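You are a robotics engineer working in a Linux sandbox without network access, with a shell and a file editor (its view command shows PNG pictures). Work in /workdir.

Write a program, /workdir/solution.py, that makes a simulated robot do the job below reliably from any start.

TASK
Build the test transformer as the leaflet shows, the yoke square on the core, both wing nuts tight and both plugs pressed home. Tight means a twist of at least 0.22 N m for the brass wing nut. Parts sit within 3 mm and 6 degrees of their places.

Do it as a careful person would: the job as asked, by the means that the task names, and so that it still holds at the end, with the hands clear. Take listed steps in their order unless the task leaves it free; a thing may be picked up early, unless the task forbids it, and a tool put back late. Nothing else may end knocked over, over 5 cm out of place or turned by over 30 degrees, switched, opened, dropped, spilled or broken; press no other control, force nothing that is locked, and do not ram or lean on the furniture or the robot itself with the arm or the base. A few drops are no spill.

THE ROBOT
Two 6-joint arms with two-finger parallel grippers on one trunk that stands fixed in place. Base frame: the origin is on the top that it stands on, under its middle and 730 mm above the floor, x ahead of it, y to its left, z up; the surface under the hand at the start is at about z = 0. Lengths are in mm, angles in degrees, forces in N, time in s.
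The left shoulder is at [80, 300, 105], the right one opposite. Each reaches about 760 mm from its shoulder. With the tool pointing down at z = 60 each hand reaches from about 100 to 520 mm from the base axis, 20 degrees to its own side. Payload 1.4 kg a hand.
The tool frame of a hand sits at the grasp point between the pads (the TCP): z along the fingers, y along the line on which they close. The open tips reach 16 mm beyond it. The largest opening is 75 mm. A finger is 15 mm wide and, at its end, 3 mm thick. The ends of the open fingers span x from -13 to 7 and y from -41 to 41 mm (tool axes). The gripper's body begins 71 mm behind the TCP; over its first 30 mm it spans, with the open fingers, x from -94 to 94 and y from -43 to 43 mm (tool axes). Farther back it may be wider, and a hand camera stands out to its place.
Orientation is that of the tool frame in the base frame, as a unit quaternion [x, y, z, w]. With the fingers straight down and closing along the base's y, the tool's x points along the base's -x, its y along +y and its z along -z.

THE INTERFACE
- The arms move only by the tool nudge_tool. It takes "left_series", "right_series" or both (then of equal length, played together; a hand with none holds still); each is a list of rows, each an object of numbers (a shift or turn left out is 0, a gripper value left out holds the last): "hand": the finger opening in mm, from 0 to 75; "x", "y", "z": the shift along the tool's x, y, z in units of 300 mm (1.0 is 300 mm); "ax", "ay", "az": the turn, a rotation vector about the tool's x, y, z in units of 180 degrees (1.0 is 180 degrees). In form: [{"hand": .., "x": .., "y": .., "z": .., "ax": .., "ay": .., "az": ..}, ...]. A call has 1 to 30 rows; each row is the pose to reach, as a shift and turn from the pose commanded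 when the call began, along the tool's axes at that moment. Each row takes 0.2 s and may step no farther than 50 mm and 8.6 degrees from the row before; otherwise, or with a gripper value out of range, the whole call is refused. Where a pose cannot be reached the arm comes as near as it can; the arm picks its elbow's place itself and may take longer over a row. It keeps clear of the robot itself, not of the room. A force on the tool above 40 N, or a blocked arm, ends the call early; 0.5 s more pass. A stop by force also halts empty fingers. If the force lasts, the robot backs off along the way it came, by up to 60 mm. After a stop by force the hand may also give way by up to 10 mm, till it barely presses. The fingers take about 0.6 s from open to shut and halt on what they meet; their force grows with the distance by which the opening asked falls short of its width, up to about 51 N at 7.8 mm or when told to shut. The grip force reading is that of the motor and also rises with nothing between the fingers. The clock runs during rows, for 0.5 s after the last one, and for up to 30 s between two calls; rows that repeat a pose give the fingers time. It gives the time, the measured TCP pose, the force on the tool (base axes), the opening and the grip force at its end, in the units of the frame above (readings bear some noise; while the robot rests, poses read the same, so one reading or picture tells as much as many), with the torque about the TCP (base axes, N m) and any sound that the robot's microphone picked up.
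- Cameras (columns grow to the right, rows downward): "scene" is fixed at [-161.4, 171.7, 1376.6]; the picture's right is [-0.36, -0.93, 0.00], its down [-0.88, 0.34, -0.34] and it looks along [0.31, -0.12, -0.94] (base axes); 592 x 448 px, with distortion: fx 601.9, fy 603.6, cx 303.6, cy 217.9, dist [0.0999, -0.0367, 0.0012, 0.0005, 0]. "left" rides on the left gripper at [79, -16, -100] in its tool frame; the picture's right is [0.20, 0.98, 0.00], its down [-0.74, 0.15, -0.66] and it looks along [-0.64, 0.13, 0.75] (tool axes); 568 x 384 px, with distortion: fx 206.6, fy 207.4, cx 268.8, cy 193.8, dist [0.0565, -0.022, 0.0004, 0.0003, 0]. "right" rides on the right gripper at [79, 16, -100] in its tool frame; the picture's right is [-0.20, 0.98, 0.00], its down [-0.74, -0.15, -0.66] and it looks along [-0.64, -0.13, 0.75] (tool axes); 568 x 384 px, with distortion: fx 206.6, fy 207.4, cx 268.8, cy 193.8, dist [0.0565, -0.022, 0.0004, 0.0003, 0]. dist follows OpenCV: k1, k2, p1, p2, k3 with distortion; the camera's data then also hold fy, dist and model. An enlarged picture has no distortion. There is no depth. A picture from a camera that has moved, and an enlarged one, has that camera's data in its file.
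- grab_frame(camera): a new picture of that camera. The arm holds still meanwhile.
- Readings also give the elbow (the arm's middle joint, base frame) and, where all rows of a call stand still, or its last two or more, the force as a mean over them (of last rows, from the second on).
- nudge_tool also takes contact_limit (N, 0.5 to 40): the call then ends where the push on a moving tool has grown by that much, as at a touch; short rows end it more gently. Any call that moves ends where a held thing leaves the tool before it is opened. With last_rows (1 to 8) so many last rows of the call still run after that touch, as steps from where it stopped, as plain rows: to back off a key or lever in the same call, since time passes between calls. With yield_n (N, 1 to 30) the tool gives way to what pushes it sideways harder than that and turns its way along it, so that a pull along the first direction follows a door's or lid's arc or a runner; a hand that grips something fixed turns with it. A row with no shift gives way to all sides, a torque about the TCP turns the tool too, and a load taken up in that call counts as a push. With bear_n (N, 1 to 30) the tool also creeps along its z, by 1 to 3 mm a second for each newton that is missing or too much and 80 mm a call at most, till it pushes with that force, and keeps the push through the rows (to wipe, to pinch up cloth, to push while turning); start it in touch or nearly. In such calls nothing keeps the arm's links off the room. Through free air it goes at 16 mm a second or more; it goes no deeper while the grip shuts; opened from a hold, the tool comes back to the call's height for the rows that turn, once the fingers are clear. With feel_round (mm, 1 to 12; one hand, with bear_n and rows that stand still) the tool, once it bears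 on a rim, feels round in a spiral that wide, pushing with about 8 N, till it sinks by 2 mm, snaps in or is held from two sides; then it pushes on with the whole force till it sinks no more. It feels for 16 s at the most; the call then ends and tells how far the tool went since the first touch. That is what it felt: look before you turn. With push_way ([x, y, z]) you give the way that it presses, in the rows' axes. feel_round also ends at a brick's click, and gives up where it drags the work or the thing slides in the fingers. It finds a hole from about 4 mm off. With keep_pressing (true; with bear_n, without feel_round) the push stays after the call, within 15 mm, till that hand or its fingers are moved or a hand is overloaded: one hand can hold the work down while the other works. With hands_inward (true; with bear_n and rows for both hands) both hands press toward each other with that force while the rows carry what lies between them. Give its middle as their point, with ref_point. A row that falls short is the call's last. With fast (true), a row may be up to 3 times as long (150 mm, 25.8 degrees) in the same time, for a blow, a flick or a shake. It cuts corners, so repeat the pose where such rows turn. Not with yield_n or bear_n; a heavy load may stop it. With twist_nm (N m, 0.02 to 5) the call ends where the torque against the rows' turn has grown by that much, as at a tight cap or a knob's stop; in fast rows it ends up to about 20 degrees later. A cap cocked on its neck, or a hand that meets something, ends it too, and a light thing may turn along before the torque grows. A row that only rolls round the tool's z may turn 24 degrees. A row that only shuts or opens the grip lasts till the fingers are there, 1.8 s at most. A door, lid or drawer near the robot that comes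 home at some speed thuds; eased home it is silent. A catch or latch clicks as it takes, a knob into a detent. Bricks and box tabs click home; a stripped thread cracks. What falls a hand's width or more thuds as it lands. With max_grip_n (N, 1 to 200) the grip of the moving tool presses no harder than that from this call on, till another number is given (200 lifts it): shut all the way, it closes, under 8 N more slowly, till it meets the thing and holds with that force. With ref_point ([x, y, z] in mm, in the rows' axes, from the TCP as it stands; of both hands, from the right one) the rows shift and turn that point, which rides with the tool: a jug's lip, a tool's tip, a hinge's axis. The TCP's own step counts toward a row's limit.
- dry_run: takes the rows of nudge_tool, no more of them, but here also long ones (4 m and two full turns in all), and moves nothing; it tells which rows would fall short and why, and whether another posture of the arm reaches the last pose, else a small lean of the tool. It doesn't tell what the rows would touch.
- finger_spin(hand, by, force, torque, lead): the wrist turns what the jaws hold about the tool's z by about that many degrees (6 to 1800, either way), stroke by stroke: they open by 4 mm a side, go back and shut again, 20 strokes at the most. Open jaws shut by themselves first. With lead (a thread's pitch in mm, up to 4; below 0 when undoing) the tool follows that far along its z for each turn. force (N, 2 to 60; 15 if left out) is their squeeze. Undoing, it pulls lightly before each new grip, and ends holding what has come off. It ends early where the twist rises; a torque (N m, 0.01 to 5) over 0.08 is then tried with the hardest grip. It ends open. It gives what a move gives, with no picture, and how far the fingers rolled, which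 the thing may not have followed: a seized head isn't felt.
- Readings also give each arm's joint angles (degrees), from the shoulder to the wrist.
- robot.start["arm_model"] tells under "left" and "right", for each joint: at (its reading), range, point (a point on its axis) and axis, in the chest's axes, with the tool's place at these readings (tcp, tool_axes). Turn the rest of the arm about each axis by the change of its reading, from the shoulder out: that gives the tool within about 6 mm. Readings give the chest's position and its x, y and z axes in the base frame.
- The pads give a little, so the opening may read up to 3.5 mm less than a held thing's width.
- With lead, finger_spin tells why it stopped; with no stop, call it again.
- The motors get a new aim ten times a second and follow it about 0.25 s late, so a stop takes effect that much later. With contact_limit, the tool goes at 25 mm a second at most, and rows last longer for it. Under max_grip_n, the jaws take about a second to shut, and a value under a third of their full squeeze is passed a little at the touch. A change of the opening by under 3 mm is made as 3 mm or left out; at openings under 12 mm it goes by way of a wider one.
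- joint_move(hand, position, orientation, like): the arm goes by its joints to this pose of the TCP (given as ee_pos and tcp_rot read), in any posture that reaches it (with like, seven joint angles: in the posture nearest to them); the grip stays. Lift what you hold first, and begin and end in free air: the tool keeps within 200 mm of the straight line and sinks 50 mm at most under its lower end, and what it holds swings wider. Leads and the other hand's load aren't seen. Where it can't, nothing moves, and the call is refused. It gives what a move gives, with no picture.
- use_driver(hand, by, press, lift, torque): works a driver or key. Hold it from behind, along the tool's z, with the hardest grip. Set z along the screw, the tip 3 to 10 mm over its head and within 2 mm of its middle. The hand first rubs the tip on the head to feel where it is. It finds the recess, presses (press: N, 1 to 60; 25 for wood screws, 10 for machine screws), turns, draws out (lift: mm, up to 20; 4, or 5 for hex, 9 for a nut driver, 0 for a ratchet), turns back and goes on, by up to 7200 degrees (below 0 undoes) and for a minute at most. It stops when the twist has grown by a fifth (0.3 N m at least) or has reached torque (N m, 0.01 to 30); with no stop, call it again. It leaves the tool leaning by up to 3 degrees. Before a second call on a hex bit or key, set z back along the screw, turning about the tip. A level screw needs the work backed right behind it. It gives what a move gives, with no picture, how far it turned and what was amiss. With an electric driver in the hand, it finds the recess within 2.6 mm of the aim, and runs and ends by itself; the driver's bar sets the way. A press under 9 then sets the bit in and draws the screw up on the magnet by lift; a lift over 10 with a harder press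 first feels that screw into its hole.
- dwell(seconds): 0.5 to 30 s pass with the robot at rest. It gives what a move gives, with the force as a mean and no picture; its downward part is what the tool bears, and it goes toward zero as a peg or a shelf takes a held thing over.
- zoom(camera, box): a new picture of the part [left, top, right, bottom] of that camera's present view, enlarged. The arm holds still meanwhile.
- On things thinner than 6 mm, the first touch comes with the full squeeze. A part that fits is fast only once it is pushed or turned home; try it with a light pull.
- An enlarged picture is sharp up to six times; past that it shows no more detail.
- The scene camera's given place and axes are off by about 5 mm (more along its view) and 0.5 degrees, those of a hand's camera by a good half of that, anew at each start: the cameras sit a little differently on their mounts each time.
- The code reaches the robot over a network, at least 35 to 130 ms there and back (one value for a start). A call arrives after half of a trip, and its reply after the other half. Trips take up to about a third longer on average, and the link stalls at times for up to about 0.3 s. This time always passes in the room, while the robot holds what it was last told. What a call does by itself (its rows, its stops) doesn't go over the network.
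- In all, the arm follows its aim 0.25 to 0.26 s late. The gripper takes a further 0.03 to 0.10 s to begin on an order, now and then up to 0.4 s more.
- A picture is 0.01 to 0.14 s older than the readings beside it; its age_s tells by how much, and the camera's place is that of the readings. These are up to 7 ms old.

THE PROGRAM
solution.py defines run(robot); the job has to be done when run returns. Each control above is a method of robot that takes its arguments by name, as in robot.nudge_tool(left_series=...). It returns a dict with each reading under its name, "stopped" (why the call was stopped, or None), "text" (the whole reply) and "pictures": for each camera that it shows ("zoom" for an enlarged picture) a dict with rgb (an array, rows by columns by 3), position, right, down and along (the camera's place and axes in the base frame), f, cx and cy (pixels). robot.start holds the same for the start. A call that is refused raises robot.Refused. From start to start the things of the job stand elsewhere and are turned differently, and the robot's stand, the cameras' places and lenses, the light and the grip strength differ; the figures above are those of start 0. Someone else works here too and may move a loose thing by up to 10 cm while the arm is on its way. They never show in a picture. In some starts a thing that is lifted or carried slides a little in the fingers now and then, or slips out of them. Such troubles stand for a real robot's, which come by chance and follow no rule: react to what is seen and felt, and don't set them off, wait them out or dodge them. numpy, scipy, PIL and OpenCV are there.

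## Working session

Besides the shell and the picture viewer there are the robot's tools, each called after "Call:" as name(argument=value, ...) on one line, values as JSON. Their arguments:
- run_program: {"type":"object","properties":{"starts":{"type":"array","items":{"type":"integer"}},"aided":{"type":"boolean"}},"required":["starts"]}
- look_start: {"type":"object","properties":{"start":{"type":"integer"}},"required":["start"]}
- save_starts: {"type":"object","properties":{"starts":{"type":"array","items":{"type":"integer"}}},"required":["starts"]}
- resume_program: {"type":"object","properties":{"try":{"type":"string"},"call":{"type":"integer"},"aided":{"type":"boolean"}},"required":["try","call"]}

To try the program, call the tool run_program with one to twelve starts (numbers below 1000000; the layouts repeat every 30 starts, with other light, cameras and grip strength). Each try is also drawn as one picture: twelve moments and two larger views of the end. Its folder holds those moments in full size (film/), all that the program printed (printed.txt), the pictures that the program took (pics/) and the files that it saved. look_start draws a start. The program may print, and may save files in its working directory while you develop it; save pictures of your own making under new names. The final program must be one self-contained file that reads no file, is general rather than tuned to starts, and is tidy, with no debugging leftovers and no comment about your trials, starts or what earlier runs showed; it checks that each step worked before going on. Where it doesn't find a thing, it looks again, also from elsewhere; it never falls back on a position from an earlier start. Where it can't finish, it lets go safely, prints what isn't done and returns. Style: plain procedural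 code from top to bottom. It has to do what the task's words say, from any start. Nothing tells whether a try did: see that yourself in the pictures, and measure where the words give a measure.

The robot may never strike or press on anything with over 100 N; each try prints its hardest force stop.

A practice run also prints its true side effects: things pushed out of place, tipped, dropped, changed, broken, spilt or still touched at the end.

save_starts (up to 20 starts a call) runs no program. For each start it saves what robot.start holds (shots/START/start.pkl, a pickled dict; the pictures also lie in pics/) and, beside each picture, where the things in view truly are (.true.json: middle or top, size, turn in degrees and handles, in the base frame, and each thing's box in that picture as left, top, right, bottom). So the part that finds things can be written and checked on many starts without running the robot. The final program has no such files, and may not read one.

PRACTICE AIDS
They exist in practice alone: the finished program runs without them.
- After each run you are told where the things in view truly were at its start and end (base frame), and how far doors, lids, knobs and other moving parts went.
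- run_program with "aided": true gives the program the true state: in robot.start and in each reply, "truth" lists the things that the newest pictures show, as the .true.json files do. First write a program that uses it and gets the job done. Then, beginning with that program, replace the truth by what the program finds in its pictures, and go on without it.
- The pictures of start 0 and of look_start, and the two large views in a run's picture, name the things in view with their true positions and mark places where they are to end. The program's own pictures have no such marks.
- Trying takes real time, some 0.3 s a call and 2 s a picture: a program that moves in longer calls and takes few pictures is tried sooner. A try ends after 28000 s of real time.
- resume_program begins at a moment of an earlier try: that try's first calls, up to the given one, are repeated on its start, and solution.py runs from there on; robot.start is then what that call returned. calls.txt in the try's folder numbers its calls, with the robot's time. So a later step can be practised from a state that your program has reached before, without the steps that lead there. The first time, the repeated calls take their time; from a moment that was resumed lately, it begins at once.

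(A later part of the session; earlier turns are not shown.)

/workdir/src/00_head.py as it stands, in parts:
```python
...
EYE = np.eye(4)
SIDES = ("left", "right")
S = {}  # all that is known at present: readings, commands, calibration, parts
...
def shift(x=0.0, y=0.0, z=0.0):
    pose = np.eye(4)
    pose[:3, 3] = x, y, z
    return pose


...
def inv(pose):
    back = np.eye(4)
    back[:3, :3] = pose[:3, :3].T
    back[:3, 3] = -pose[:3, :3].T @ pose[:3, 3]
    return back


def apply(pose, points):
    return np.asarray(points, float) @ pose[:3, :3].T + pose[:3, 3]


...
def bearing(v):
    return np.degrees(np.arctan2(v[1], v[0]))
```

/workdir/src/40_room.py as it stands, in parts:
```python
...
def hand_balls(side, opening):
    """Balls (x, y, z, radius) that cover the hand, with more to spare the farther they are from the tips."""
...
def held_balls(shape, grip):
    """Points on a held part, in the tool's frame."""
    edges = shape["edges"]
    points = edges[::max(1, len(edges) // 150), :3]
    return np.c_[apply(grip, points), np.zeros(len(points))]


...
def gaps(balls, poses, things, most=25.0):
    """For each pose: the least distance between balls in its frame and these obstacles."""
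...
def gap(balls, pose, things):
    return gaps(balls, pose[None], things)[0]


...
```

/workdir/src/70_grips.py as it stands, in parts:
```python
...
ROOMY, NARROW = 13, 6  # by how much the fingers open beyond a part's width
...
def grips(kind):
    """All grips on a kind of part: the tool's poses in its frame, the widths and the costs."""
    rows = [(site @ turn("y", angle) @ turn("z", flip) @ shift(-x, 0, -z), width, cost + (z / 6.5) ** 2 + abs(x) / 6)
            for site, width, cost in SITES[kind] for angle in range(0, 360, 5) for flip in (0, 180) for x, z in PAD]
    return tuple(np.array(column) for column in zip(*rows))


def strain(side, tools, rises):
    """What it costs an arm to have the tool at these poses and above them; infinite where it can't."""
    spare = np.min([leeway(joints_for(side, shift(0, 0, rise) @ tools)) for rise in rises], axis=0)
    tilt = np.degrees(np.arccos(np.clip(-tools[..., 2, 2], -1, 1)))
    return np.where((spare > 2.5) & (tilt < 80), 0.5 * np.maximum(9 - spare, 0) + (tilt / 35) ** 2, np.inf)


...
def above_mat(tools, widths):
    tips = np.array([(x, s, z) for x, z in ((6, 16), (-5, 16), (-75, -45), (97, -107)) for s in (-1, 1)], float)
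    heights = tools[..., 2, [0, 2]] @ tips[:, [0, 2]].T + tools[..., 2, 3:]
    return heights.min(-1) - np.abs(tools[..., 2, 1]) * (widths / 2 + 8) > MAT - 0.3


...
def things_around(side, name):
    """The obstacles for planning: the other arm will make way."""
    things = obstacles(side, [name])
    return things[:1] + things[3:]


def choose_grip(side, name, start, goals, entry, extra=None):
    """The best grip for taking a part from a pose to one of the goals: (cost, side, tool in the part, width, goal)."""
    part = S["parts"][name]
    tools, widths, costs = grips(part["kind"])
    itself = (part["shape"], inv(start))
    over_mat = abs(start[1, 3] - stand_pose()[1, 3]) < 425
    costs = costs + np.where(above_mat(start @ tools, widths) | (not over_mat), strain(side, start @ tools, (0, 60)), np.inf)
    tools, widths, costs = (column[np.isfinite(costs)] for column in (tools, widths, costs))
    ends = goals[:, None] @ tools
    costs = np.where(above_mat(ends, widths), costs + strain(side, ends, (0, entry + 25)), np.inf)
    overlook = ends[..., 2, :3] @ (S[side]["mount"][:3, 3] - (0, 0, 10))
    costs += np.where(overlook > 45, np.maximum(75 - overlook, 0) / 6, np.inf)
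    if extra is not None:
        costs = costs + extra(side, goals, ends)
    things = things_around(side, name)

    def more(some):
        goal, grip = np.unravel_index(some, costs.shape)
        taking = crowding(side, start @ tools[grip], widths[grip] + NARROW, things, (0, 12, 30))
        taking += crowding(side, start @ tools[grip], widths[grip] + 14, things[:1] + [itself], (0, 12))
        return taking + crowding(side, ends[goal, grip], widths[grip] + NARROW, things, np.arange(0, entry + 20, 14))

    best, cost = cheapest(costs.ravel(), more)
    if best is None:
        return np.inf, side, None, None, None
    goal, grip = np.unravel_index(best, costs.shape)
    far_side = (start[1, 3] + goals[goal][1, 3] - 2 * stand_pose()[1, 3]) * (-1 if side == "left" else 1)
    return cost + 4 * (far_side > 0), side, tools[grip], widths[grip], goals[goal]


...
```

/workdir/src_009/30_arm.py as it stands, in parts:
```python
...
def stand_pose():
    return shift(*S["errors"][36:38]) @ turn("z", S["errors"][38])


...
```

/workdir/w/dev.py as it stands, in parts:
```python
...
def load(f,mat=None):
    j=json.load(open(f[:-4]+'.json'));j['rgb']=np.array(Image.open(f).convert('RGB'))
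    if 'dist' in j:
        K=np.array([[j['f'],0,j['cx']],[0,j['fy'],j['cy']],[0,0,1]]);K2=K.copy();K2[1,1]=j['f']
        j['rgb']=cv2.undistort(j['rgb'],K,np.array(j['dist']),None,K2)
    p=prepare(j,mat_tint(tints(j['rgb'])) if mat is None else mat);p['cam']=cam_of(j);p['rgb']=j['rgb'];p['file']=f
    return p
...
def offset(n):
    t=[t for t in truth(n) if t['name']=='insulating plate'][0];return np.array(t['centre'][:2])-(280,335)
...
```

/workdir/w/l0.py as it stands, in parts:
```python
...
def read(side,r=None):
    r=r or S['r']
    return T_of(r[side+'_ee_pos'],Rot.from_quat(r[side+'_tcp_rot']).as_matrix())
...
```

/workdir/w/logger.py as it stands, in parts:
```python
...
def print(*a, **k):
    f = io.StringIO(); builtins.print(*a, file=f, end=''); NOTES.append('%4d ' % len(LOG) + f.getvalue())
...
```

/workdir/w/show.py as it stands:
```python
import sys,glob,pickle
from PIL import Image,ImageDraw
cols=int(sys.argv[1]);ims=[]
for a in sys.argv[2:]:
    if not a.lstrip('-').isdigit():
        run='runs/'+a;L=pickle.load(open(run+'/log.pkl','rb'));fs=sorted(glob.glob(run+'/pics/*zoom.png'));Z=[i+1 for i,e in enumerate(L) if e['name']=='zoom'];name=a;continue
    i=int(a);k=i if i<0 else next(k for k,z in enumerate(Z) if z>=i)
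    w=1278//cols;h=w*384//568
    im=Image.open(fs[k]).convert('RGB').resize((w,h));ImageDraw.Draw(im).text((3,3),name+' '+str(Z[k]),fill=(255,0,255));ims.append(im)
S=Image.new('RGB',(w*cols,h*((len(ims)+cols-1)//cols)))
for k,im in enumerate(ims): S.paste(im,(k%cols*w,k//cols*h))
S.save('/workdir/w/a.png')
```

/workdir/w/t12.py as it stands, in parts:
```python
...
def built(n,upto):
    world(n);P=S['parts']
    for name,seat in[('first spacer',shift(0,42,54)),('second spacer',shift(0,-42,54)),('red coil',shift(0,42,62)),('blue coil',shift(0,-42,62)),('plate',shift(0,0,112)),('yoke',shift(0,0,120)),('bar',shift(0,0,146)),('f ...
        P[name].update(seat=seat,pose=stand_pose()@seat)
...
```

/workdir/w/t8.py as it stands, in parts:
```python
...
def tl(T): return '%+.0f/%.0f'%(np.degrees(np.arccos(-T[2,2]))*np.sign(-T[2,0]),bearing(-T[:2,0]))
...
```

View /workdir/start0/pics/000_scene.png

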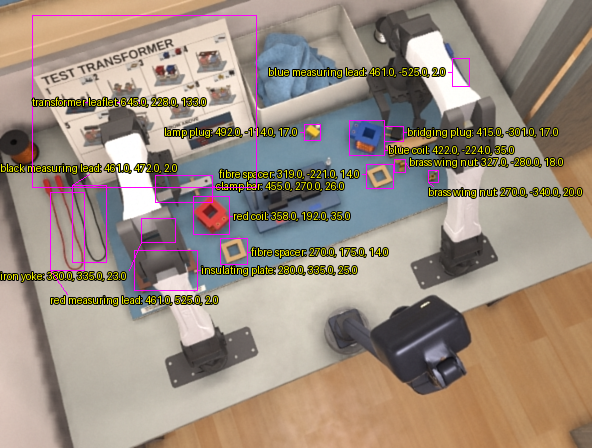

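```bash
cd /workdir; cat w/dev.py | head -60; cat runs/011_start0/notes.txt | cut -c1-170 | head -220; ls runs/011_start0
```

```text
import os
os.environ['OMP_NUM_THREADS']=os.environ['OPENBLAS_NUM_THREADS']='1'
import glob,json,pickle,sys
import numpy as np
from PIL import Image
np.set_printoptions(precision=2,suppress=True,linewidth=170)
for f in sorted(glob.glob('/workdir/src/*.py')): exec(compile(open(f).read(),f,'exec'))
def cam_of(j):
    T=np.eye(4);R=np.array([j['right'],j['down'],j['along']]).T
    u,_,v=np.linalg.svd(R);T[:3,:3]=u@v;T[:3,3]=j['position'];return T
def load(f,mat=None):
    j=json.load(open(f[:-4]+'.json'));j['rgb']=np.array(Image.open(f).convert('RGB'))
    if 'dist' in j:
        K=np.array([[j['f'],0,j['cx']],[0,j['fy'],j['cy']],[0,0,1]]);K2=K.copy();K2[1,1]=j['f']
        j['rgb']=cv2.undistort(j['rgb'],K,np.array(j['dist']),None,K2)
    p=prepare(j,mat_tint(tints(j['rgb'])) if mat is None else mat);p['cam']=cam_of(j);p['rgb']=j['rgb'];p['file']=f
    return p
def overlay(pic,items,screens=(),scale=2,gap=4):
    im=cv2.resize(pic['rgb'],None,fx=scale,fy=scale,interpolation=cv2.INTER_CUBIC)
    for k,(shape,pose) in enumerate(items):
        others=[(s,p,-0.12) for j,(s,p) in enumerate(items) if j!=k]
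        e=seen_edges(shape,pose,pic,[*screens,*others],gap=gap,most=3000)
        if not len(e): continue
        px,n=project_edges(e,pose,pic)
        pl,cl=find_steps(pic,px,n,2)
        ok=np.abs(pl).min(1)<1
        for u,o in zip(px,ok):
            cv2.circle(im,tuple(((u+.5)*scale*8-4).astype(int)),8,(0,255,0) if o else (255,0,255),-1,cv2.LINE_AA,3)
    return im
def tile(ims,cols,out):
    h=max(i.shape[0] for i in ims);w=max(i.shape[1] for i in ims)
    S_=np.zeros((h*((len(ims)+cols-1)//cols),w*cols,3),np.uint8)
    for k,i in enumerate(ims): S_[k//cols*h:k//cols*h+i.shape[0],k%cols*w:k%cols*w+i.shape[1]]=i
    Image.fromarray(S_).save(out)
def ray(pic,u,cam=None):
    cam=pic['cam'] if cam is None else cam
    return cam[:3,3],cam[:3,:3]@np.r_[(np.array(u)-pic['middle'])/pic['f'],1]
def on_z(pic,u,z,cam=None):
    o,d=ray(pic,u,cam);return o+d*(z-o[2])/d[2]
def on_axis(pic,u,k,val,cam=None):
    o,d=ray(pic,u,cam);return o+d*(val-o[k])/d[k]
def tcp_of(r,side):
    T=shift(*r[side+'_ee_pos']);T[:3,:3]=Rotation.from_quat(r[side+'_tcp_rot']).as_matrix();return T
def zooms(run):
    L=pickle.load(open(run+'/log.pkl','rb'));last=None;Z=[]
    fs=sorted(glob.glob(run+'/pics/*zoom.png'))
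    for e in L:
        if 'left_ee_pos' in e[2]: last=e[2]
        if e[0]=='zoom': Z.append((fs[len(Z)],e[1]['camera'],last))
    return Z
def rough_hand(w):
    B=[]
    for s in(1,-1):
        h=w/2
        B.append(np.array([(6,h,16),(-5,h,16),(6,h+3,16),(-5,h+3,16),(6,h,-60),(6,h+24,-60),(-75,h,-60),(-75,h+24,-60)])*(1,s,1))
    B.append(block((-94,10),(-62,62),(-85,-57)))
    return model(fill=B)
def fit_dims(build,names,x0,views,rounds=4,verbose=True,fixed=(),reach=3):
    """views: list of dict(pic,pose,screens,doubt). ICP-like joint fit of dims and poses."""
    from scipy.spatial import cKDTree
   1    0.0 spot met 0.82 like 0.60 seen 1.00 n 412
   1 (np.int64(0), np.int64(0))
   4 tips right 0.86 [ 1.5 -0.6 -1.3]
   5    4.1 stand met 0.92 like 0.65 seen 0.95 n 572
   7    7.0 stand met 0.88 like 0.66 seen 0.84 n 562
   9   10.1 stand met 0.92 like 0.62 seen 0.48 n 494
  22   27.5 search blue coil met 0.90 like 0.87 seen 1.00 n 242
  22   27.5 search holder met 0.94 like 0.87 seen 1.00 n 127
  22   27.5 search second spacer met 1.00 like 0.83 seen 1.00 n 120
  22   27.5 search lamp plug met 0.84 like 0.88 seen 1.00 n 58
  22   27.5 search bridging plug met 0.87 like 0.84 seen 0.97 n 54
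  22   27.5 search first nut met 0.88 like 0.86 seen 1.00 n 60
  22   27.5 search second nut met 0.74 like 0.82 seen 1.00 n 58
  22 SNAP surveyed t 27.5
  22 PLAN first nut right True tilt 20 34 call 22
  24   53.3 see first nut met 0.90 like 0.91 seen 1.00 n 125
  26   55.3 see first nut met 0.78 like 0.92 seen 1.00 n 246
  27    at part [ 0.21 -0.48  0.16  0.14  0.19  0.03] -0.2
  28    closed first nut 32.9 of 34
  30   60.7 held first nut met 0.81 like 0.66 seen 0.89 n 206
  30    moved in hand [-1.  -0.3  0.5 -0.5  2.6  0.2]
  32   64.9 held first nut met 0.83 like 0.77 seen 0.89 n 208
  32    moved in hand [-0.2 -0.   0.4 -0.1  0.2  0. ]
  33   64.9 stand met 0.87 like 0.62 seen 0.89 n 510
  33 SNAP over stud t 64.9
  34   64.9 compare first nut met 0.80 like 0.79 seen 0.89 n 163
  34   64.9 compare stand met 0.88 like 0.53 seen 0.21 n 444
  34       base seen off [ 0.63  0.89 -0.43  0.05  0.09  0.2 ]
  34    dab 0 miss [ 2.66  0.78 27.92 -0.15  0.18 -0.17] entry 14
  36   67.7 compare first nut met 0.80 like 0.82 seen 0.89 n 162
  36   67.7 compare stand met 0.90 like 0.51 seen 0.26 n 419
  36       base seen off [ 0.42 -0.15 -0.06  0.04  0.06  0.08]
  36    dab 1 miss [0.48 0.8  6.41 0.04 0.44 0.01] entry 14
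  37    borne 1.5 [-0.64  1.57 -0.69]
  37 down -0.6881471480540995
  40 SNAP released t 72.7
  40 roll 22.318120909830995
  42   74.3 nut on stud met 0.85 like 0.92 seen 1.00 n 201
  42    nut at [  0.01 -88.8  158.45] axis [-0.01 -0.    1.  ] yaw 60
  42 roll 22.3 hand [ 0.78 -2.49 26.66  3.25 -3.86 -0.29] tilt 13
  45   81.9 nut on stud met 0.81 like 0.89 seen 1.00 n 194
  45    nut at [ -0.71 -88.36 159.19] axis [-0.01 -0.    1.  ] yaw 127
  45 roll 88.9 hand [ 2.24 -2.81 -0.87 -0.27  0.13  0.58] tilt 5
  47   89.0 nut on stud met 0.82 like 0.90 seen 1.00 n 194
  47    nut at [ -0.66 -88.8  159.46] axis [-0.01 -0.    1.  ] yaw 126
  47 roll 87.8 hand [ 1.71  0.2  -1.33 -0.32  0.07  2.05] tilt 5
  49   96.1 nut on stud met 0.79 like 0.90 seen 1.00 n 192
  49    nut at [ -0.61 -88.78 158.52] axis [-0.01  0.    1.  ] yaw 125
  49 roll 87.5 hand [ 1.49 -0.73  0.61 -0.44 -0.03  2.68] tilt 5
  51  103.2 nut on stud met 0.82 like 0.89 seen 1.00 n 193
  51    nut at [ -0.56 -89.06 158.58] axis [-0.   -0.01  1.  ] yaw 125
  51 roll 87.2 hand [ 2.23 -0.74 -0.59 -0.5   0.1   2.64] tilt 5
  53  110.3 nut on stud met 0.81 like 0.91 seen 1.00 n 194
  53    nut at [ -0.62 -88.94 157.87] axis [-0. -0.  1.] yaw 126
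  53 roll 87.7 hand [ 2.37  0.18  0.13 -0.36  0.11  2.18] tilt 5
  55  117.3 nut on stud met 0.83 like 0.90 seen 1.00 n 188
  55    nut at [ -0.98 -88.61 157.09] axis [-0.01 -0.    1.  ] yaw 126
  55 roll 87.5 hand [ 1.7  -0.85  0.   -0.4   0.25  2.21] tilt 5
  57  124.3 nut on stud met 0.81 like 0.92 seen 1.00 n 188
  57    nut at [ -0.7  -88.66 156.86] axis [-0.  0.  1.] yaw 127
  57 roll 88.9 hand [ 0.83 -1.25 -0.35 -0.3   0.2   1.12] tilt 5
  59  131.4 nut on stud met 0.81 like 0.91 seen 0.99 n 181
  59    nut at [ -0.29 -89.01 156.26] axis [-0. -0.  1.] yaw 125
  59 roll 86.9 hand [ 0.24 -0.11  0.29 -0.57 -0.02  3.25] tilt 5
  61  138.3 nut on stud met 0.86 like 0.90 seen 0.97 n 187
  61    nut at [ -0.47 -89.4  156.08] axis [ 0. -0.  1.] yaw 126
  61 roll 88.4 hand [ 0.91 -0.96 -0.46 -0.29  0.22  1.42] tilt 5
  63  145.3 nut on stud met 0.87 like 0.91 seen 0.93 n 183
  63    nut at [ -0.55 -88.87 155.25] axis [-0.   -0.01  1.  ] yaw 126
  63 roll 87.7 hand [ 2.65 -1.08  0.28 -0.3   0.23  2.29] tilt 5
  65  152.4 nut on stud met 0.79 like 0.92 seen 0.92 n 177
  65    nut at [ -0.55 -88.92 154.83] axis [-0. -0.  1.] yaw 125
  65 roll 87.1 hand [ 2.04  0.83 -0.41 -0.38  0.06  2.8 ] tilt 4
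  67  159.5 nut on stud met 0.80 like 0.92 seen 0.91 n 176
  67    nut at [ -0.42 -89.28 155.  ] axis [ 0.   -0.01  1.  ] yaw 126
  67 roll 88.3 hand [ 2.01 -0.51 -0.73 -0.28  0.11  1.67] tilt 4
  68  163.2 STOPPED stopped in row 11 (right hand): the held thing left the tool; the commanded pose is now the measured one
  69  163.2 nut on stud met 0.86 like 0.81 seen 0.84 n 148
  69    nut at [  0.6  -89.73 151.26] axis [-0.02  0.01  1.  ] yaw 72
  69 roll 34.6 hand [ -0.09   1.38   1.32   5.72   3.84 -60.53] tilt 7
  69 SNAP down t 163.2
  72  169.0 twist 0.3 turned -1.05 [-0.09  0.23  0.05] 32.4
  73  170.0 twist 0.3 turned -1.72 [0.01 0.29 0.06] 32.4
  74  171.1 twist 0.3 turned -2.20 [-0.05  0.34  0.08] 32.3
  75 firm True
  76  172.5 nut on stud met 0.82 like 0.93 seen 0.90 n 181
  76    nut at [ -0.69 -89.17 153.12] axis [-0.01 -0.    1.  ] yaw 84
  76 roll 46.6
  79  176.9 twist 0.55 turned -2.02 [-0.04  0.26  0.16] 33.1
  80  177.9 twist 0.55 turned -3.89 [-0.02  0.22  0.1 ] 33.1
  81  179.0 twist 0.55 turned -5.61 [0.02 0.18 0.11] 33.1
  82  180.0 twist 0.55 turned -7.56 [0.01 0.03 0.19] 33.1
  83  181.1 twist 0.55 turned -9.19 [0.01 0.31 0.22] 33.1
  84  182.1 twist 0.55 turned -10.65 [-0.1   0.28  0.2 ] 33.1
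  85  183.1 twist 0.55 turned -12.15 [0.02 0.17 0.25] 33.1
  86  184.2 twist 0.55 turned -13.44 [-0.02  0.25  0.28] 33.1
  87  185.2 twist 0.55 turned -14.86 [0.11 0.15 0.29] 33.1
  88  186.2 twist 0.55 turned -16.42 [-0.07  0.31  0.23] 33.1
  89  187.3 twist 0.55 turned -17.41 [0.01 0.36 0.32] 33.1
  90  188.3 twist 0.55 turned -18.47 [-0.02  0.25  0.28] 33.1
  91  189.4 twist 0.55 turned -19.38 [0.14 0.28 0.35] 33.1
  92  190.4 twist 0.55 turned -20.05 [0.02 0.17 0.33] 33.1
  93  191.5 twist 0.55 turned -20.57 [0.05 0.18 0.37] 33.1
  94  192.5 twist 0.55 turned -21.23 [-0.08  0.23  0.33] 33.1
  95  193.5 twist 0.55 turned -22.21 [0.1  0.28 0.35] 33.1
  96  194.6 twist 0.55 turned -22.88 [-0.04  0.21  0.37] 33.1
  97  195.6 twist 0.55 turned -23.97 [0.06 0.26 0.32] 33.1
  98  196.6 twist 0.55 turned -25.06 [ 0.06 -0.01  0.3 ] 33.1
  99 firm False
 100  198.0 nut on stud met 0.81 like 0.93 seen 0.88 n 180
 100    nut at [  0.48 -89.43 151.98] axis [-0.02  0.01  1.  ] yaw 60
 100 roll 22.0
 103  202.8 twist 0.8 turned -1.50 [-0.09  0.1   0.45] 32.8
 104  203.8 twist 0.8 turned -2.43 [0.09 0.25 0.55] 32.8
 105  204.8 twist 0.8 turned -3.09 [0.   0.24 0.55] 32.8
 106  205.9 twist 0.8 turned -3.77 [0.09 0.23 0.58] 32.8
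 107  206.9 twist 0.8 turned -4.44 [0.06 0.17 0.66] 32.8
 108  207.9 twist 0.8 turned -4.96 [0.01 0.18 0.61] 32.8
 109  209.2 twist 0.8 turned -5.88 [0.05 0.24 0.5 ] 32.8
 110  210.2 twist 0.8 turned -7.15 [0.   0.21 0.45] 32.8
 111  211.2 twist 0.8 turned -8.69 [0.08 0.28 0.47] 32.8
 112  212.3 twist 0.8 turned -10.47 [0.09 0.07 0.4 ] 32.5
 113  213.3 twist 0.8 turned -12.66 [0.17 0.11 0.33] 32.4
 114  214.3 twist 0.8 turned -15.15 [0.1  0.26 0.27] 32.2
 115  215.3 twist 0.8 turned -18.25 [0.14 0.03 0.2 ] 31.8
 116  216.4 twist 0.8 turned -21.35 [0.1  0.09 0.15] 31.4
 117  217.4 twist 0.8 turned -26.43 [ 0.21  0.11 -0.16] 20.6
 118 firm False
 119  218.8 nut on stud met 0.89 like 0.84 seen 0.88 n 164
 119    nut at [ -0.93 -89.59 153.27] axis [-0. -0.  1.] yaw 74
 119 roll 36.4
 122  223.5 twist 1.1 turned -4.74 [-0.05  0.25  0.25] 33.1
 123  224.5 twist 1.1 turned -9.39 [0.14 0.3  0.34] 33.1
 124  225.5 twist 1.1 turned -13.85 [0.06 0.31 0.32] 33.1
 125  226.6 twist 1.1 turned -16.71 [-0.01  0.35  0.61] 33.0
 126  227.6 twist 1.1 turned -18.80 [-0.09  0.24  0.63] 33.0
 127  228.6 twist 1.1 turned -21.79 [0.01 0.09 0.47] 33.0
 128  229.7 twist 1.1 turned -25.12 [0.11 0.12 0.38] 32.8
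 129 firm False
 130  231.1 nut on stud met 0.83 like 0.93 seen 0.89 n 186
 130    nut at [  0.13 -90.06 152.11] axis [-0.01  0.01  1.  ] yaw 59
 130 roll 21.4
 133  235.7 twist 1.5 turned -5.29 [0.01 0.19 0.55] 32.8
 134  236.7 twist 1.5 turned -11.70 [0.12 0.08 0.38] 32.5
 135  237.8 twist 1.5 turned -19.31 [0.09 0.03 0.19] 31.6
 136  239.3 STOPPED stopped in row 2 (right hand): the held thing left the tool; the commanded pose is now the measured one
 137 firm False
 138  240.7 nut on stud met 0.84 like 0.87 seen 0.86 n 159
 138    nut at [  0.68 -90.33 151.62] axis [-0.02  0.01  1.  ] yaw 66
 138 roll 28.4
 139 SNAP end t 242.2
calls.txt
film
film.png
log.pkl
notes.txt
pics
printed.txt
solution.py
state_139.pkl
state_22.pkl
state_33.pkl
state_40.pkl
state_69.pkl
```

```bash
cd /workdir/w; (python3 t8.py $(seq 0 14) > p1.txt 2>&1 &); python3 t8.py $(seq 15 29) > p2.txt 2>&1; sleep 20; cat p1.txt p2.txt | python3 -c "
import sys
for l in sys.stdin:
    p=l.strip().split(' | ');print(p[0],'|'.join(x for k,x in enumerate(p[1:]) if k>6 or x.count('>')!=1))
"; grep -h -E "PLAN|compare|dab|held" ../runs/010_start{2,5,6}/notes.txt 2>/dev/null | head -30
```

```text
Still running in the background as job /tmp/bash_jobs.1000/0461ad7feb7f (pid 4048).
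```

```bash
cd /workdir/w; cat p1.txt p2.txt | python3 -c "
import sys
for l in sys.stdin:
    p=l.strip().split(' | ');print(p[0],'|'.join(x for k,x in enumerate(p[1:]) if k>6 or x.count('>')!=1))
"; uptime
```

```text
0 57s  red l +0/25>+0/-0 r -50/-180>-50/-180|blu r -0/49>-0/-90 r +20/90>+20/-0 l -35/-180>-35/-180|nut r +0/-91>+0/120 l +45/-60>-45/-170|nut r +20/30>+20/30|bri r +0/55>+0/-90 r +45/90>-45/-180|lam r -10/120>-10/120 l +45/-60>-45/-180
1 48s  red l +0/-57>+0/-0 r -50/-180>-50/-180|blu r -5/3>-5/150 r +0/-30>+0/-0 l -35/-180>-35/-180|nut r +40/24>-50/170|nut r +0/-12>+0/90 r +45/-90>-45/170|bri r +30/101>-60/-180|lam r -1/18>+5/120 l +45/-60>-45/-180
2 35s  red l +50/25>-40/-150 r +50/30>-40/-180|nut r -0/127>-0/-60 l +45/-60>-45/101|nut r +10/-9>+10/-60 r +35/120>-55/-80|bri r +45/-78>-45/-180|lam r +0/-29>+0/150 r +50/-30>-40/-180
3 22s  red l +0/-46>+0/30 l -40/-150>-40/-180|nut r +25/30>+25/60|nut|bri r +35/31>-55/-180|lam r +0/-14>+0/-150 r +45/30>-45/-180
4 79s  red l +0/-51>+0/-0 r -50/-180>-50/-180|blu r +10/24>+10/-90 r +35/90>+35/-0|nut r -0/-7>-0/-30 l +45/-30>-45/-170|nut r +0/-0>+0/-90 r +45/90>-45/-80|bri r +45/3>-45/-180|lam NONE
5 39s  nut r +0/-28>+0/120 r +45/-60>-45/170|nut r +25/-114>-65/-100|bri r +45/39>-45/-180|lam r -0/33>-0/-30 l +50/-30>-40/-180
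6 42s  red l -0/84>-0/-150 r +35/30>+35/-0|nut r +35/105>-55/161|nut r +45/13>-45/161|bri r +0/-27>+0/-150 r +50/30>-40/-180|lam r +0/104>+0/120 l +45/-60>-45/-180
7 66s  red l +0/91>+0/60 l +35/60>+35/-0|blu r +5/3>+5/120 r -30/120>-30/-180|nut r -0/128>-0/-60 l +45/-60>-45/-160|nut r +45/63>-45/170|bri r +25/103>+25/90|lam r +0/-0>+0/150 r +50/-30>-40/-180
8 66s  red l +5/7>+5/-0 r -35/-180>-35/-180|blu r +5/-1>+5/-30 r +35/-30>+35/-0|nut r -0/86>-0/-30 l +45/-30>-45/-170|nut r +20/30>+20/60|bri r +5/31>+5/-90 r +45/90>-45/-180|lam r -0/-38>-0/-30 l +50/-30>-40/-180
9 48s  red l +5/-55>+5/-0 r -35/-180>-35/-180|blu r -0/-75>-0/120 r +35/-60>+35/-0|nut r +30/-30>+30/60|nut r +35/-27>-55/170|bri r +10/7>+10/90 r +45/-90>-45/-180|lam r -0/-118>-0/-30 l +50/-30>-40/-180
10 24s  nut l +35/-110>-55/101|nut r +35/50>-55/161|bri r -15/137>-15/-30 r +50/-30>-40/-180|lam r +40/33>-50/-180
11 57s  red l +5/-54>+5/30 l -35/-150>-35/-180|blu r -5/-50>-5/-120 r +35/60>+35/-0|nut r +45/88>-45/170|nut r +40/-115>-50/-101|bri|lam NONE
15 28s  red l +0/99>+0/30 l -40/-150>-40/-180|nut r +0/48>+0/120 l +45/-60>-45/-160|nut r +40/-26>-50/170|bri r -20/-86>-20/90 r +45/90>-45/-180|lam r +35/-65>-55/-180
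16 65s  red l +5/16>+5/90 l +50/-90>-40/-150 r +45/30>-45/-180|blu r +35/31>+35/120 r +0/-60>+0/-0 r +35/-0>+35/-0|nut l +45/-53>-45/101|nut r -5/-110>-5/-30 r +45/-30>-45/-80|bri r +50/68>-40/-180|lam NONE
17 27s  red l +5/23>+5/-0 r -35/-180>-35/-180|nut l +40/-109>-50/79|nut r +0/45>+0/-90 r +45/90>-45/170|bri|lam r -0/-140>-0/-30 l +50/-30>-40/-180
18 57s  spa|red l +5/-83>+5/60 l -30/60>-30/-180|blu r -0/113>-0/-90 r -40/-90>-40/-180|nut r -0/-7>-0/-60 l +45/-60>-45/-170|nut r +0/-3>+0/-150 r +45/30>-45/161|bri NONE|lam NONE
19 86s  red l +5/-12>+5/-0 r -35/-180>-35/-180|blu r +5/-1>+5/-60 r -0/-60>-0/90 l +35/-90>+35/-0|nut r +0/-5>+0/-90 r +40/90>-50/170|nut r +0/-1>+0/120 r +45/-60>-45/170|bri r +50/24>-40/-180|lam r -10/69>-10/-30 l +50/-30>-40/-180
20 48s  red l +0/72>+0/-0 l +35/-0>+35/-0|nut l +35/3>-55/101|nut r +0/7>+0/-60 r +35/120>-55/161|bri r +0/85>+0/150 r +50/-30>-40/-180|lam r +0/60>+0/150 r +50/-30>-40/-180
21 103s  red l +0/90>+0/30 l +35/30>+35/-0|blu r +55/22>-35/150 l +45/-30>-45/-180|nut NONE|nut NONE|bri NONE|lam r +35/36>+35/90 l +40/-90>-50/-180
22 23s  nut r +25/-30>+25/60|nut r +45/-24>-45/-110|bri NONE|lam NONE
23 40s  red l +5/-1>+5/-0 l -30/-180>-30/-180|blu r +50/-20>-40/120 l +45/-60>-45/-180|nut r +45/25>-45/170|nut r +15/17>-75/-100|bri NONE|lam NONE
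24 64s  red l -20/62>-20/120 l +35/-60>+35/-0|blu r +5/45>+5/-60 r -30/-60>-30/-180|nut l +45/-11>-45/101|nut r +0/16>+0/-60 r +35/120>-55/161|bri r +30/90>+30/90|lam r +45/5>-45/-180
25 38s  nut r +0/-8>+0/120 r +45/-60>-45/170|nut r +25/85>-65/-100|bri r +0/-1>+0/120 r +45/-60>-45/-180|lam r -20/133>-20/-30 l +50/-30>-40/-180
 12:18:12 up  3:15,  0 users,  load average: 2.00, 1.76, 1.03
```

```bash
cd /workdir; kill -- -$(cat /tmp/bash_jobs.1000/0461ad7feb7f/pid) 2>/dev/null; pkill -f t8.py; for r in 010_start2 010_start5 010_start6 010_start8; do echo == $r; grep -h -E "PLAN|compare|dab|held|Error" runs/$r/printed.txt | cut -c1-110 | head -24; done; echo; grep -E "PLAN|compare|dab|held|press|push|plug" runs/011_start2/notes.txt | cut -c1-130| sed -n 12,50p
```

```text
== 010_start2
PLAN blue coil right True tilt 60 56 call 22
  63.4 held blue coil met 0.76 like 0.90 seen 1.00 n 228
  68.0 held blue coil met 0.79 like 0.86 seen 1.00 n 228
  68.0 compare blue coil met 0.76 like 0.87 seen 1.00 n 150
  68.0 compare stand met 0.90 like 0.22 seen 0.02 n 273
   dab 0 miss [ 5.38  1.6  81.03 -0.05  0.27  0.56] entry 66
  71.6 compare blue coil met 0.77 like 0.87 seen 1.00 n 150
  71.6 compare stand met 0.89 like 0.37 seen 0.05 n 345
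   dab 1 miss [-0.17  0.1  59.91 -0.21  0.39  0.26] entry 66
PLAN bridging plug right True tilt 65 32 call 40
TypeError: cannot unpack non-iterable NoneType object
== 010_start5
PLAN blue coil right True tilt 55 56 call 22
  59.1 held blue coil met 0.76 like 0.90 seen 1.00 n 396
  66.3 held blue coil met 0.81 like 0.91 seen 1.00 n 392
  66.3 compare blue coil met 0.79 like 0.85 seen 1.00 n 262
  66.3 compare stand met 0.88 like 0.32 seen 0.04 n 297
   dab 0 miss [-1.23 -2.24 77.6  -0.14 -0.08  0.56] entry 66
  69.5 compare blue coil met 0.74 like 0.86 seen 1.00 n 219
  69.5 compare stand met 0.85 like 0.42 seen 0.06 n 351
   dab 1 miss [ 0.11  0.36 61.65  0.13 -0.    0.03] entry 66
PLAN lamp plug right False tilt 5 32 call 40
  87.5 held lamp plug met 0.96 like 0.91 seen 0.93 n 163
  92.0 held lamp plug met 0.98 like 0.92 seen 0.92 n 164
PLAN lamp plug right True tilt 65 32 call 54
 105.7 held lamp plug met 0.87 like 0.93 seen 0.93 n 182
 113.5 held lamp plug met 0.79 like 0.74 seen 0.93 n 180
 113.5 compare lamp plug met 0.73 like 0.57 seen 0.93 n 137
 113.5 compare blue coil met 0.75 like 0.86 seen 0.37 n 234
   dab 0 miss [ 1.25  0.05 28.52 -0.26 -1.22  0.07] entry 15
 116.7 compare lamp plug met 0.69 like 0.35 seen 0.93 n 137
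    z=miss_of(held_pose(side),place)[2]
TypeError: unsupported operand type(s) for -: 'float' and 'NoneType'
== 010_start6
AssertionError
== 010_start8
PLAN first nut right True tilt 30 34 call 22
TypeError: cannot unpack non-iterable NoneType object

  38   65.5 compare blue coil met 0.82 like 0.88 seen 0.99 n 250
  38   65.5 compare stand met 0.84 like 0.55 seen 0.31 n 251
  38    dab 2 miss [ 0.97 -0.14 61.44  0.16 -0.06 -0.17] entry 66
  42 PLAN bridging plug right True tilt 45 32 call 42
  45   81.1 see bridging plug met 0.81 like 0.69 seen 1.00 n 108
  47   83.2 see bridging plug met 0.93 like 0.78 seen 1.00 n 135
  49    closed bridging plug 31.0 of 32
  51   88.0 held bridging plug met 0.87 like 0.73 seen 0.98 n 110
  54   97.0 held bridging plug met 0.99 like 0.59 seen 0.98 n 106
  56   97.0 compare bridging plug met 0.99 like 0.68 seen 0.98 n 101
  56   97.0 compare blue coil met 0.85 like 0.86 seen 0.26 n 139
  56    dab 0 miss [-0.1  -4.73 25.41 -0.12  0.41  1.22] entry 15
  58   99.6 compare bridging plug met 1.00 like 0.67 seen 0.98 n 101
  58   99.6 compare blue coil met 0.80 like 0.87 seen 0.28 n 157
  58    dab 1 miss [-0.76 -3.61  9.25 -0.17  0.17 -0.24] entry 15
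  60  101.7 compare bridging plug met 1.00 like 0.66 seen 0.98 n 101
  60  101.7 compare blue coil met 0.79 like 0.86 seen 0.29 n 159
  60    dab 2 miss [-0.3  -1.24  9.86  0.01 -0.17 -0.03] entry 15
  62  103.1 compare bridging plug met 0.98 like 0.67 seen 0.98 n 103
  62  103.1 compare blue coil met 0.75 like 0.87 seen 0.28 n 166
  62 press 3 z read 1.65 seen [-4.12 -3.3   1.39 -0.97  1.95  0.23] F [0.1 3.3 2. ] 
  64  104.5 compare bridging plug met 0.99 like 0.66 seen 0.98 n 93
  64  104.5 compare blue coil met 0.73 like 0.87 seen 0.27 n 157
  64 press 5 z read -0.05 seen [-3.89 -3.21  1.3  -0.36  0.76  0.82] F [-1.6  0.8  6.1] 
  66  105.9 compare bridging plug met 0.98 like 0.66 seen 0.98 n 103
  66  105.9 compare blue coil met 0.72 like 0.87 seen 0.27 n 158
  66 press 8 z read -1.02 seen [-3.85 -3.2   1.07 -0.29  0.82  0.75] F [-2.4 -2.2  9.8] 
  68  107.3 compare bridging plug met 0.98 like 0.66 seen 0.98 n 103
  68  107.3 compare blue coil met 0.71 like 0.87 seen 0.27 n 156
  68 press 11 z read -1.94 seen [-3.84 -3.21  1.07 -0.32  0.93  0.68] F [-3.3  0.3 12.7] 
  70  108.7 compare bridging plug met 0.98 like 0.66 seen 0.98 n 94
  70  108.7 compare blue coil met 0.69 like 0.87 seen 0.28 n 161
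  70 press 14 z read -2.75 seen [-3.81 -3.23  1.06 -0.29  0.85  0.83] F [-2.2  0.5 16.8] 
  72  110.0 compare bridging plug met 0.99 like 0.66 seen 0.98 n 93
  72  110.0 compare blue coil met 0.31 like 0.86 seen 0.29 n 195
  72 press 18 z read -3.86 seen None F [-2.3 -1.1 18. ] 
  74  111.7 compare bridging plug met 0.98 like 0.66 seen 0.98 n 94
  74  111.7 compare blue coil met 0.22 like 0.77 seen 0.29 n 231
  74 press 22 z read -9.51 seen None F [-2.1 -1.2 21.6] 
```

```bash
cd /workdir; tail -25 runs/009_start7/printed.txt | cut -c1-200; tail -8 runs/009_start7/calls.txt | cut -c1-200; python3 - <<'E'
import pickle,numpy as np
L=pickle.load(open('runs/009_start7/log.pkl','rb'))
for e in L[-8:]:
    if isinstance(e,dict):
        r=e['reply'];print(e['name'],r.get('time'),r.get('left_ee_pos'),r.get('left_grip_width'),r.get('stopped'),len(e['args'].get('left_series',[])))
E
grep -h "moved in hand" runs/0{09,10,11}*/{printed,notes}.txt | awk '{$1=$1};1' | cut -c1-70 | python3 -c "
import sys,re,numpy as np
A=np.array([[float(x) for x in re.findall(r'-?\d+\.\d*',l[l.index('['):])] for l in sys.stdin]);print(len(A));print(A[(np.abs(A[:,:3]).max(1)>1.5)|(np.abs(A[:,3:]).max(1)>3)])"
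```

```text
 236.3 stand met 0.80 like 0.55 seen 0.65 n 399
   off by [ 1.98  0.51  1.03  0.08 -0.08  0.14]
   settled 3 [-0.16  0.18  0.52] 
 241.6 stand met 0.77 like 0.56 seen 0.67 n 397
   off by [ 1.35  0.66  0.11  0.27  0.1  -0.11]
   settled 3 [0.34 0.94 0.52] 
   peck short -1.86 [1.5 1.9 1.2] [-0.36  0.55]
   down [-0.69  1.23 -0.01] [2.3 2.3 1.9]
PLAN red coil left False tilt 0 call 198
 282.8 see red coil met 0.84 like 0.88 seen 1.00 n 412
 284.9 see red coil met 0.80 like 0.89 seen 1.00 n 495
   settled 3 [-0.03 -0.04 -0.34] 
   closed red coil 55.7 of 56
 293.3 held red coil met 0.77 like 0.89 seen 0.98 n 445
   moved in hand [-0.4  0.  -0.2  0.   0.2 -0.3]
 298.0 held red coil met 0.82 like 0.91 seen 0.98 n 445
   moved in hand [-0.1 -0.   0.1  0.1  0.1 -0. ]
PLAN red coil left True tilt 60 call 216
 308.4 see red coil met 0.78 like 0.89 seen 0.63 n 366
 310.5 see red coil met 0.81 like 0.83 seen 1.00 n 439
   settled 3 [ 0.13 -0.48 -0.41] 
   closed red coil 55.4 of 56
 320.2 held red coil met 0.80 like 0.90 seen 1.00 n 224
   moved in hand [ 1.1  0.1 -1.2  0.9 -0.8  0. ]
   STOPPED stopped in row 10 (left hand): the held thing left the tool; the commanded pose is now the measured one
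222 313.3 s nudge_tool
223 314.2 s nudge_tool
224 315.1 s nudge_tool
225 316.1 s nudge_tool
226 318.4 s nudge_tool
227 320.2 s nudge_tool
228 320.2 s zoom
229 323.1 s nudge_tool
nudge_tool 313.3 [309.1, 306.2, 59.9] 68.8 None 2
nudge_tool 314.2 [309.4, 305.3, 60.5] 68.8 None 2
nudge_tool 315.1 [309.3, 305.2, 60.5] 68.8 None 2
nudge_tool 316.1 [309.0, 305.4, 60.8] 68.8 None 2
nudge_tool 318.4 [309.1, 305.9, 62.1] 55.4 None 6
nudge_tool 320.2 [299.9, 304.5, 93.0] 55.4 None 6
zoom None None None None 0
nudge_tool 323.1 [266.9, 226.2, 245.3] 0.0 stopped in row 10 (left hand): the held thing left the tool; the commanded pose is now the measured one 19
80
[[-2.6 -0.1  2.1 -0.3 -1.8 -0. ]
 [ 0.9 -0.3 -2.   0.  -1.8  0.1]
 [ 0.5 -0.2 -0.6 -3.9  0.3  2.3]
 [-1.8 -0.1 -1.4  0.9 -3.6  0. ]
 [ 2.9 -0.1 -1.9  0.1  0.1  0.3]]grep: runs/009*/notes.txt: No such file or directory
grep: runs/010*/notes.txt: No such file or directory
```

```bash
cd /workdir; python3 - <<'E'
import re
p='src/70_grips.py';s=open(p).read()
s=s.replace("""    costs += np.where(overlook > 45, np.maximum(75 - overlook, 0) / 6, np.inf)
""","""    costs += np.where(overlook > 12, np.maximum(75 - overlook, 0) / 6 + 15 * (overlook < 45), np.inf)
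""")
open(p,'w').write(s)
E
cat > w/t13.py <<'E'
from t12 import *
# which small parts can be picked at all, once the big ones are gone
for n in range(30):
    built(n,7);P=S['parts'];line=''
    for name in('first nut','second nut','bridging plug','lamp plug'):
        if P[name]['pose'] is None: line+=' | ?';continue
        st=P[name]['pose'];c=[choose_grip(s,name,st,st[None],0)[0] for s in SIDES]
        if min(c)>12: line+=' | %s %s cost %s holdergap %.0f'%(name,apply(inv(stand_pose())@st,P[name]['shape']['corners'].mean(0)).round(0),np.round(c),gap(held_balls(P[name]['shape'],EYE),st,[(P['holder']['shape'],inv(P['holder']['pose']))]))
    if line: print(n,offset(n),line,flush=True)
E
cd w; time python3 t13.py
```

```text
3 [-50. -50.]  | ?
4 [0. 0.]  | lamp plug [103. -95.  16.] cost [inf inf] holdergap 25
11 [ -50. -100.]  | ? | lamp plug [  23. -412.   16.] cost [inf inf] holdergap -4
12 [   0. -100.]  | lamp plug [  78. -456.   12.] cost [inf inf] holdergap 25
16 [ 0. 50.]  | lamp plug [ 147. -138.   16.] cost [inf inf] holdergap 25
17 [0. 0.]  | ?
18 [-50. -50.]  | bridging plug [  57. -285.   16.] cost [inf inf] holdergap 1 | lamp plug [ 137. -278.   16.] cost [inf 29.] holdergap 25
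19 [0. 0.]  | bridging plug [ -28. -157.   16.] cost [inf 26.] holdergap 25
21 [  0. -50.]  | first nut [  -9. -274.   17.] cost [inf inf] holdergap 2 | second nut [  -8. -327.   17.] cost [inf inf] holdergap 1 | bridging plug [  61. -288.   16.] cost [inf inf] holdergap -3
22 [   0. -100.]  | bridging plug [  60. -311.   16.] cost [inf inf] holdergap 4
23 [   0. -100.]  | lamp plug [ 140. -268.   16.] cost [inf inf] holdergap 25
27 [-50.   0.]  | lamp plug [ 157. -161.   16.] cost [inf 30.] holdergap 25
28 [ -50. -100.]  | ?
29 [0. 0.]  | second nut [  61. -343.   17.] cost [inf inf] holdergap 3 | bridging plug [  63. -304.   16.] cost [inf 14.] holdergap 7
real	0m30.776s
user	0m28.334s
sys	0m1.649s
```

```bash
cd /workdir/w; cat > t14.py <<'E'
from t12 import *
def why(n,name):
    built(n,7);P=S['parts'];part=P[name];st=part['pose'];print(n,name,'at',st[:3,3].round(0),'closing yaw %.0f'%bearing(st[:2,1]),'z axis',st[:3,2].round(2))
    tools,widths,costs=grips(part['kind']);names=['room']+[k for k,p in P.items() if p['pose'] is not None and k!=name]
    for side in SIDES:
        ok=above_mat(st@tools,widths);s=np.isfinite(strain(side,st@tools,(0,60)));T=st@tools[ok&s];W=widths[ok&s]
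        line='  %s above %d reach %d'%(side,ok.sum(),len(T))
        if len(T):
            things=things_around(side,name);G=np.zeros((len(things),len(T)))
            for w in np.unique(W):
                for k,th in enumerate(things): G[k,W==w]=np.min([gaps(hand_balls(side,w+NARROW),shift(0,0,r)@T[W==w],[th],6) for r in(0,12,30)],axis=0)
            b=G.min(0).argmax();line+=' best gap %.1f by %s tilt %s'%(G.min(0).max(),names[G[:,b].argmin()],tl(T[b]))
        print(line)
for n,name in[(4,'lamp plug'),(11,'lamp plug'),(12,'lamp plug'),(16,'lamp plug'),(18,'bridging plug'),(21,'first nut'),(21,'second nut'),(21,'bridging plug'),(22,'bridging plug'),(23,'lamp plug'),(29,'second nut')]: why(n,name)
E
python3 t14.py; python3 - <<'E'
import json
print([t for t in json.load(open('/workdir/shots/23/pics/000_scene.true.json')) if 'plug' in t['name']] if 1 else '')
E
```

```text
4 lamp plug at [456. -99.  16.] closing yaw -118 z axis [-0.88  0.47  0.  ]
  left above 310 reach 29 best gap -24.9 by blue coil tilt +30/-28
  right above 310 reach 123 best gap -12.7 by room tilt +5/-28
11 lamp plug at [ 308. -513.   16.] closing yaw 94 z axis [1.   0.07 0.  ]
  left above 310 reach 0
  right above 310 reach 115 best gap -6.3 by holder tilt +35/4
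12 lamp plug at [ 417. -563.   15.] closing yaw 139 z axis [ 0.62  0.72 -0.31]
  left above 0 reach 0
  right above 0 reach 0
16 lamp plug at [501. -92.  16.] closing yaw -117 z axis [-0.89  0.45  0.  ]
  left above 310 reach 22 best gap -13.5 by stand tilt +35/-27
  right above 310 reach 57 best gap -10.4 by plate tilt -30/153
18 bridging plug at [ 352. -330.   16.] closing yaw -1 z axis [-0.02 -1.    0.  ]
  left above 310 reach 0
  right above 310 reach 294 best gap -6.0 by holder tilt -0/89
21 first nut at [ 336. -314.   17.] closing yaw 2 z axis [ 0.03 -1.    0.  ]
  left above 612 reach 0
  right above 612 reach 555 best gap -3.9 by holder tilt -35/92
21 second nut at [ 335. -367.   17.] closing yaw 11 z axis [ 0.19 -0.98  0.  ]
  left above 612 reach 0
  right above 612 reach 436 best gap -5.2 by holder tilt +5/-79
21 bridging plug at [ 409. -333.   16.] closing yaw -31 z axis [-0.52 -0.86  0.  ]
  left above 310 reach 0
  right above 310 reach 241 best gap -5.0 by holder tilt -20/59
22 bridging plug at [ 404. -406.   16.] closing yaw 10 z axis [ 0.17 -0.98  0.  ]
  left above 310 reach 0
  right above 310 reach 207 best gap -2.2 by holder tilt -15/-80
23 lamp plug at [ 480. -360.   16.] closing yaw 33 z axis [ 0.54 -0.84  0.  ]
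  left above 310 reach 0
  right above 310 reach 76 best gap -0.3 by first nut tilt +45/-57
29 second nut at [ 411. -335.   17.] closing yaw -32 z axis [-0.53 -0.85  0.  ]
  left above 612 reach 0
  right above 612 reach 423 best gap -2.2 by holder tilt -20/58Traceback (most recent call last):
  File "<stdin>", line 2, in <module>
TypeError: string indices must be integers, not 'str'
```

```bash
cd /workdir; head -32 runs/011_start6/notes.txt | cut -c1-150; tail -5 runs/011_start6/notes.txt; python3 w/show.py 3 011_start6 1 4 8; python3 - <<'E'
import sys;sys.path.insert(0,'/workdir/w')
from dev import *
print(offset(6));print(pickle.load(open(sorted(glob.glob('/workdir/runs/011_start6/state_*'))[-1],'rb'))['errors'])
E
```

```text
   1    0.0 spot met 0.19 like 0.42 seen 1.00 n 538
   4    6.7 spot met 0.55 like 0.56 seen 1.00 n 507
   4 (np.int64(0), np.int64(-2))
   7 tips right 0.82 [-0.7 -2.2  1.3]
   8   10.9 stand met 0.89 like 0.65 seen 1.00 n 567
  10   13.3 stand met 0.93 like 0.63 seen 0.74 n 530
  12   15.8 stand met 0.84 like 0.58 seen 0.49 n 507
  24   29.5 search blue coil met 0.88 like 0.84 seen 0.92 n 280
  24   29.5 search holder met 1.00 like 0.90 seen 0.88 n 152
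  24   29.5 search second spacer met 1.00 like 0.80 seen 1.00 n 95
  24   29.5 search lamp plug met 0.76 like 0.87 seen 0.94 n 66
  24   29.5 search bridging plug met 0.94 like 0.87 seen 1.00 n 62
  24   29.5 search first nut met 0.94 like 0.78 seen 1.00 n 49
  24   29.5 search second nut met 0.76 like 0.79 seen 1.00 n 55
  24 SNAP surveyed t 29.5
  24 Traceback (most recent call last):
  File "solution.py", line 1727, in run
    elif key==(0,-2): nut_test(2)
                      ~~~~~~~~^^^
  File "solution.py", line 1658, in nut_test
    side,goal=take(name,np.array([stand_pose()@shift(0,-90,166)@q for q in Q(30)]),2);arm=S[side]
              ~~~~^^^^^^^^^^^^^^^^^^^^^^^^^^^^^^^^^^^^^^^^^^^^^^^^^^^^^^^^^^^^^^^^^^^
  File "solution.py", line 1651, in take
    side,g,w,goal=m;print('PLAN',name,side,final,'tilt %.0f'%np.degrees(np.arccos(-(goal@g)[2,2])),w,'call',len(LOG))
    ^^^^^^^^^^^^^
TypeError: cannot unpack non-iterable NoneType object

  24 SNAP end t 29.5
    side,g,w,goal=m;print('PLAN',name,side,final,'tilt %.0f'%np.degrees(np.arccos(-(goal@g)[2,2])),w,'call',len(LOG))
    ^^^^^^^^^^^^^
TypeError: cannot unpack non-iterable NoneType object

  24 SNAP end t 29.5
[  0. -50.]
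[  0.     0.     0.     0.     0.     0.     0.     0.     0.     0.     0.     0.     0.     0.     0.     0.     0.     0.    -0.06   0.05  -1.32   0.11   0.01   0.
   0.    -0.31   0.25  -0.48   2.82   0.96   1.22  -0.67   0.39   0.09   0.15   0.06 345.25 -43.34   0.65]
```

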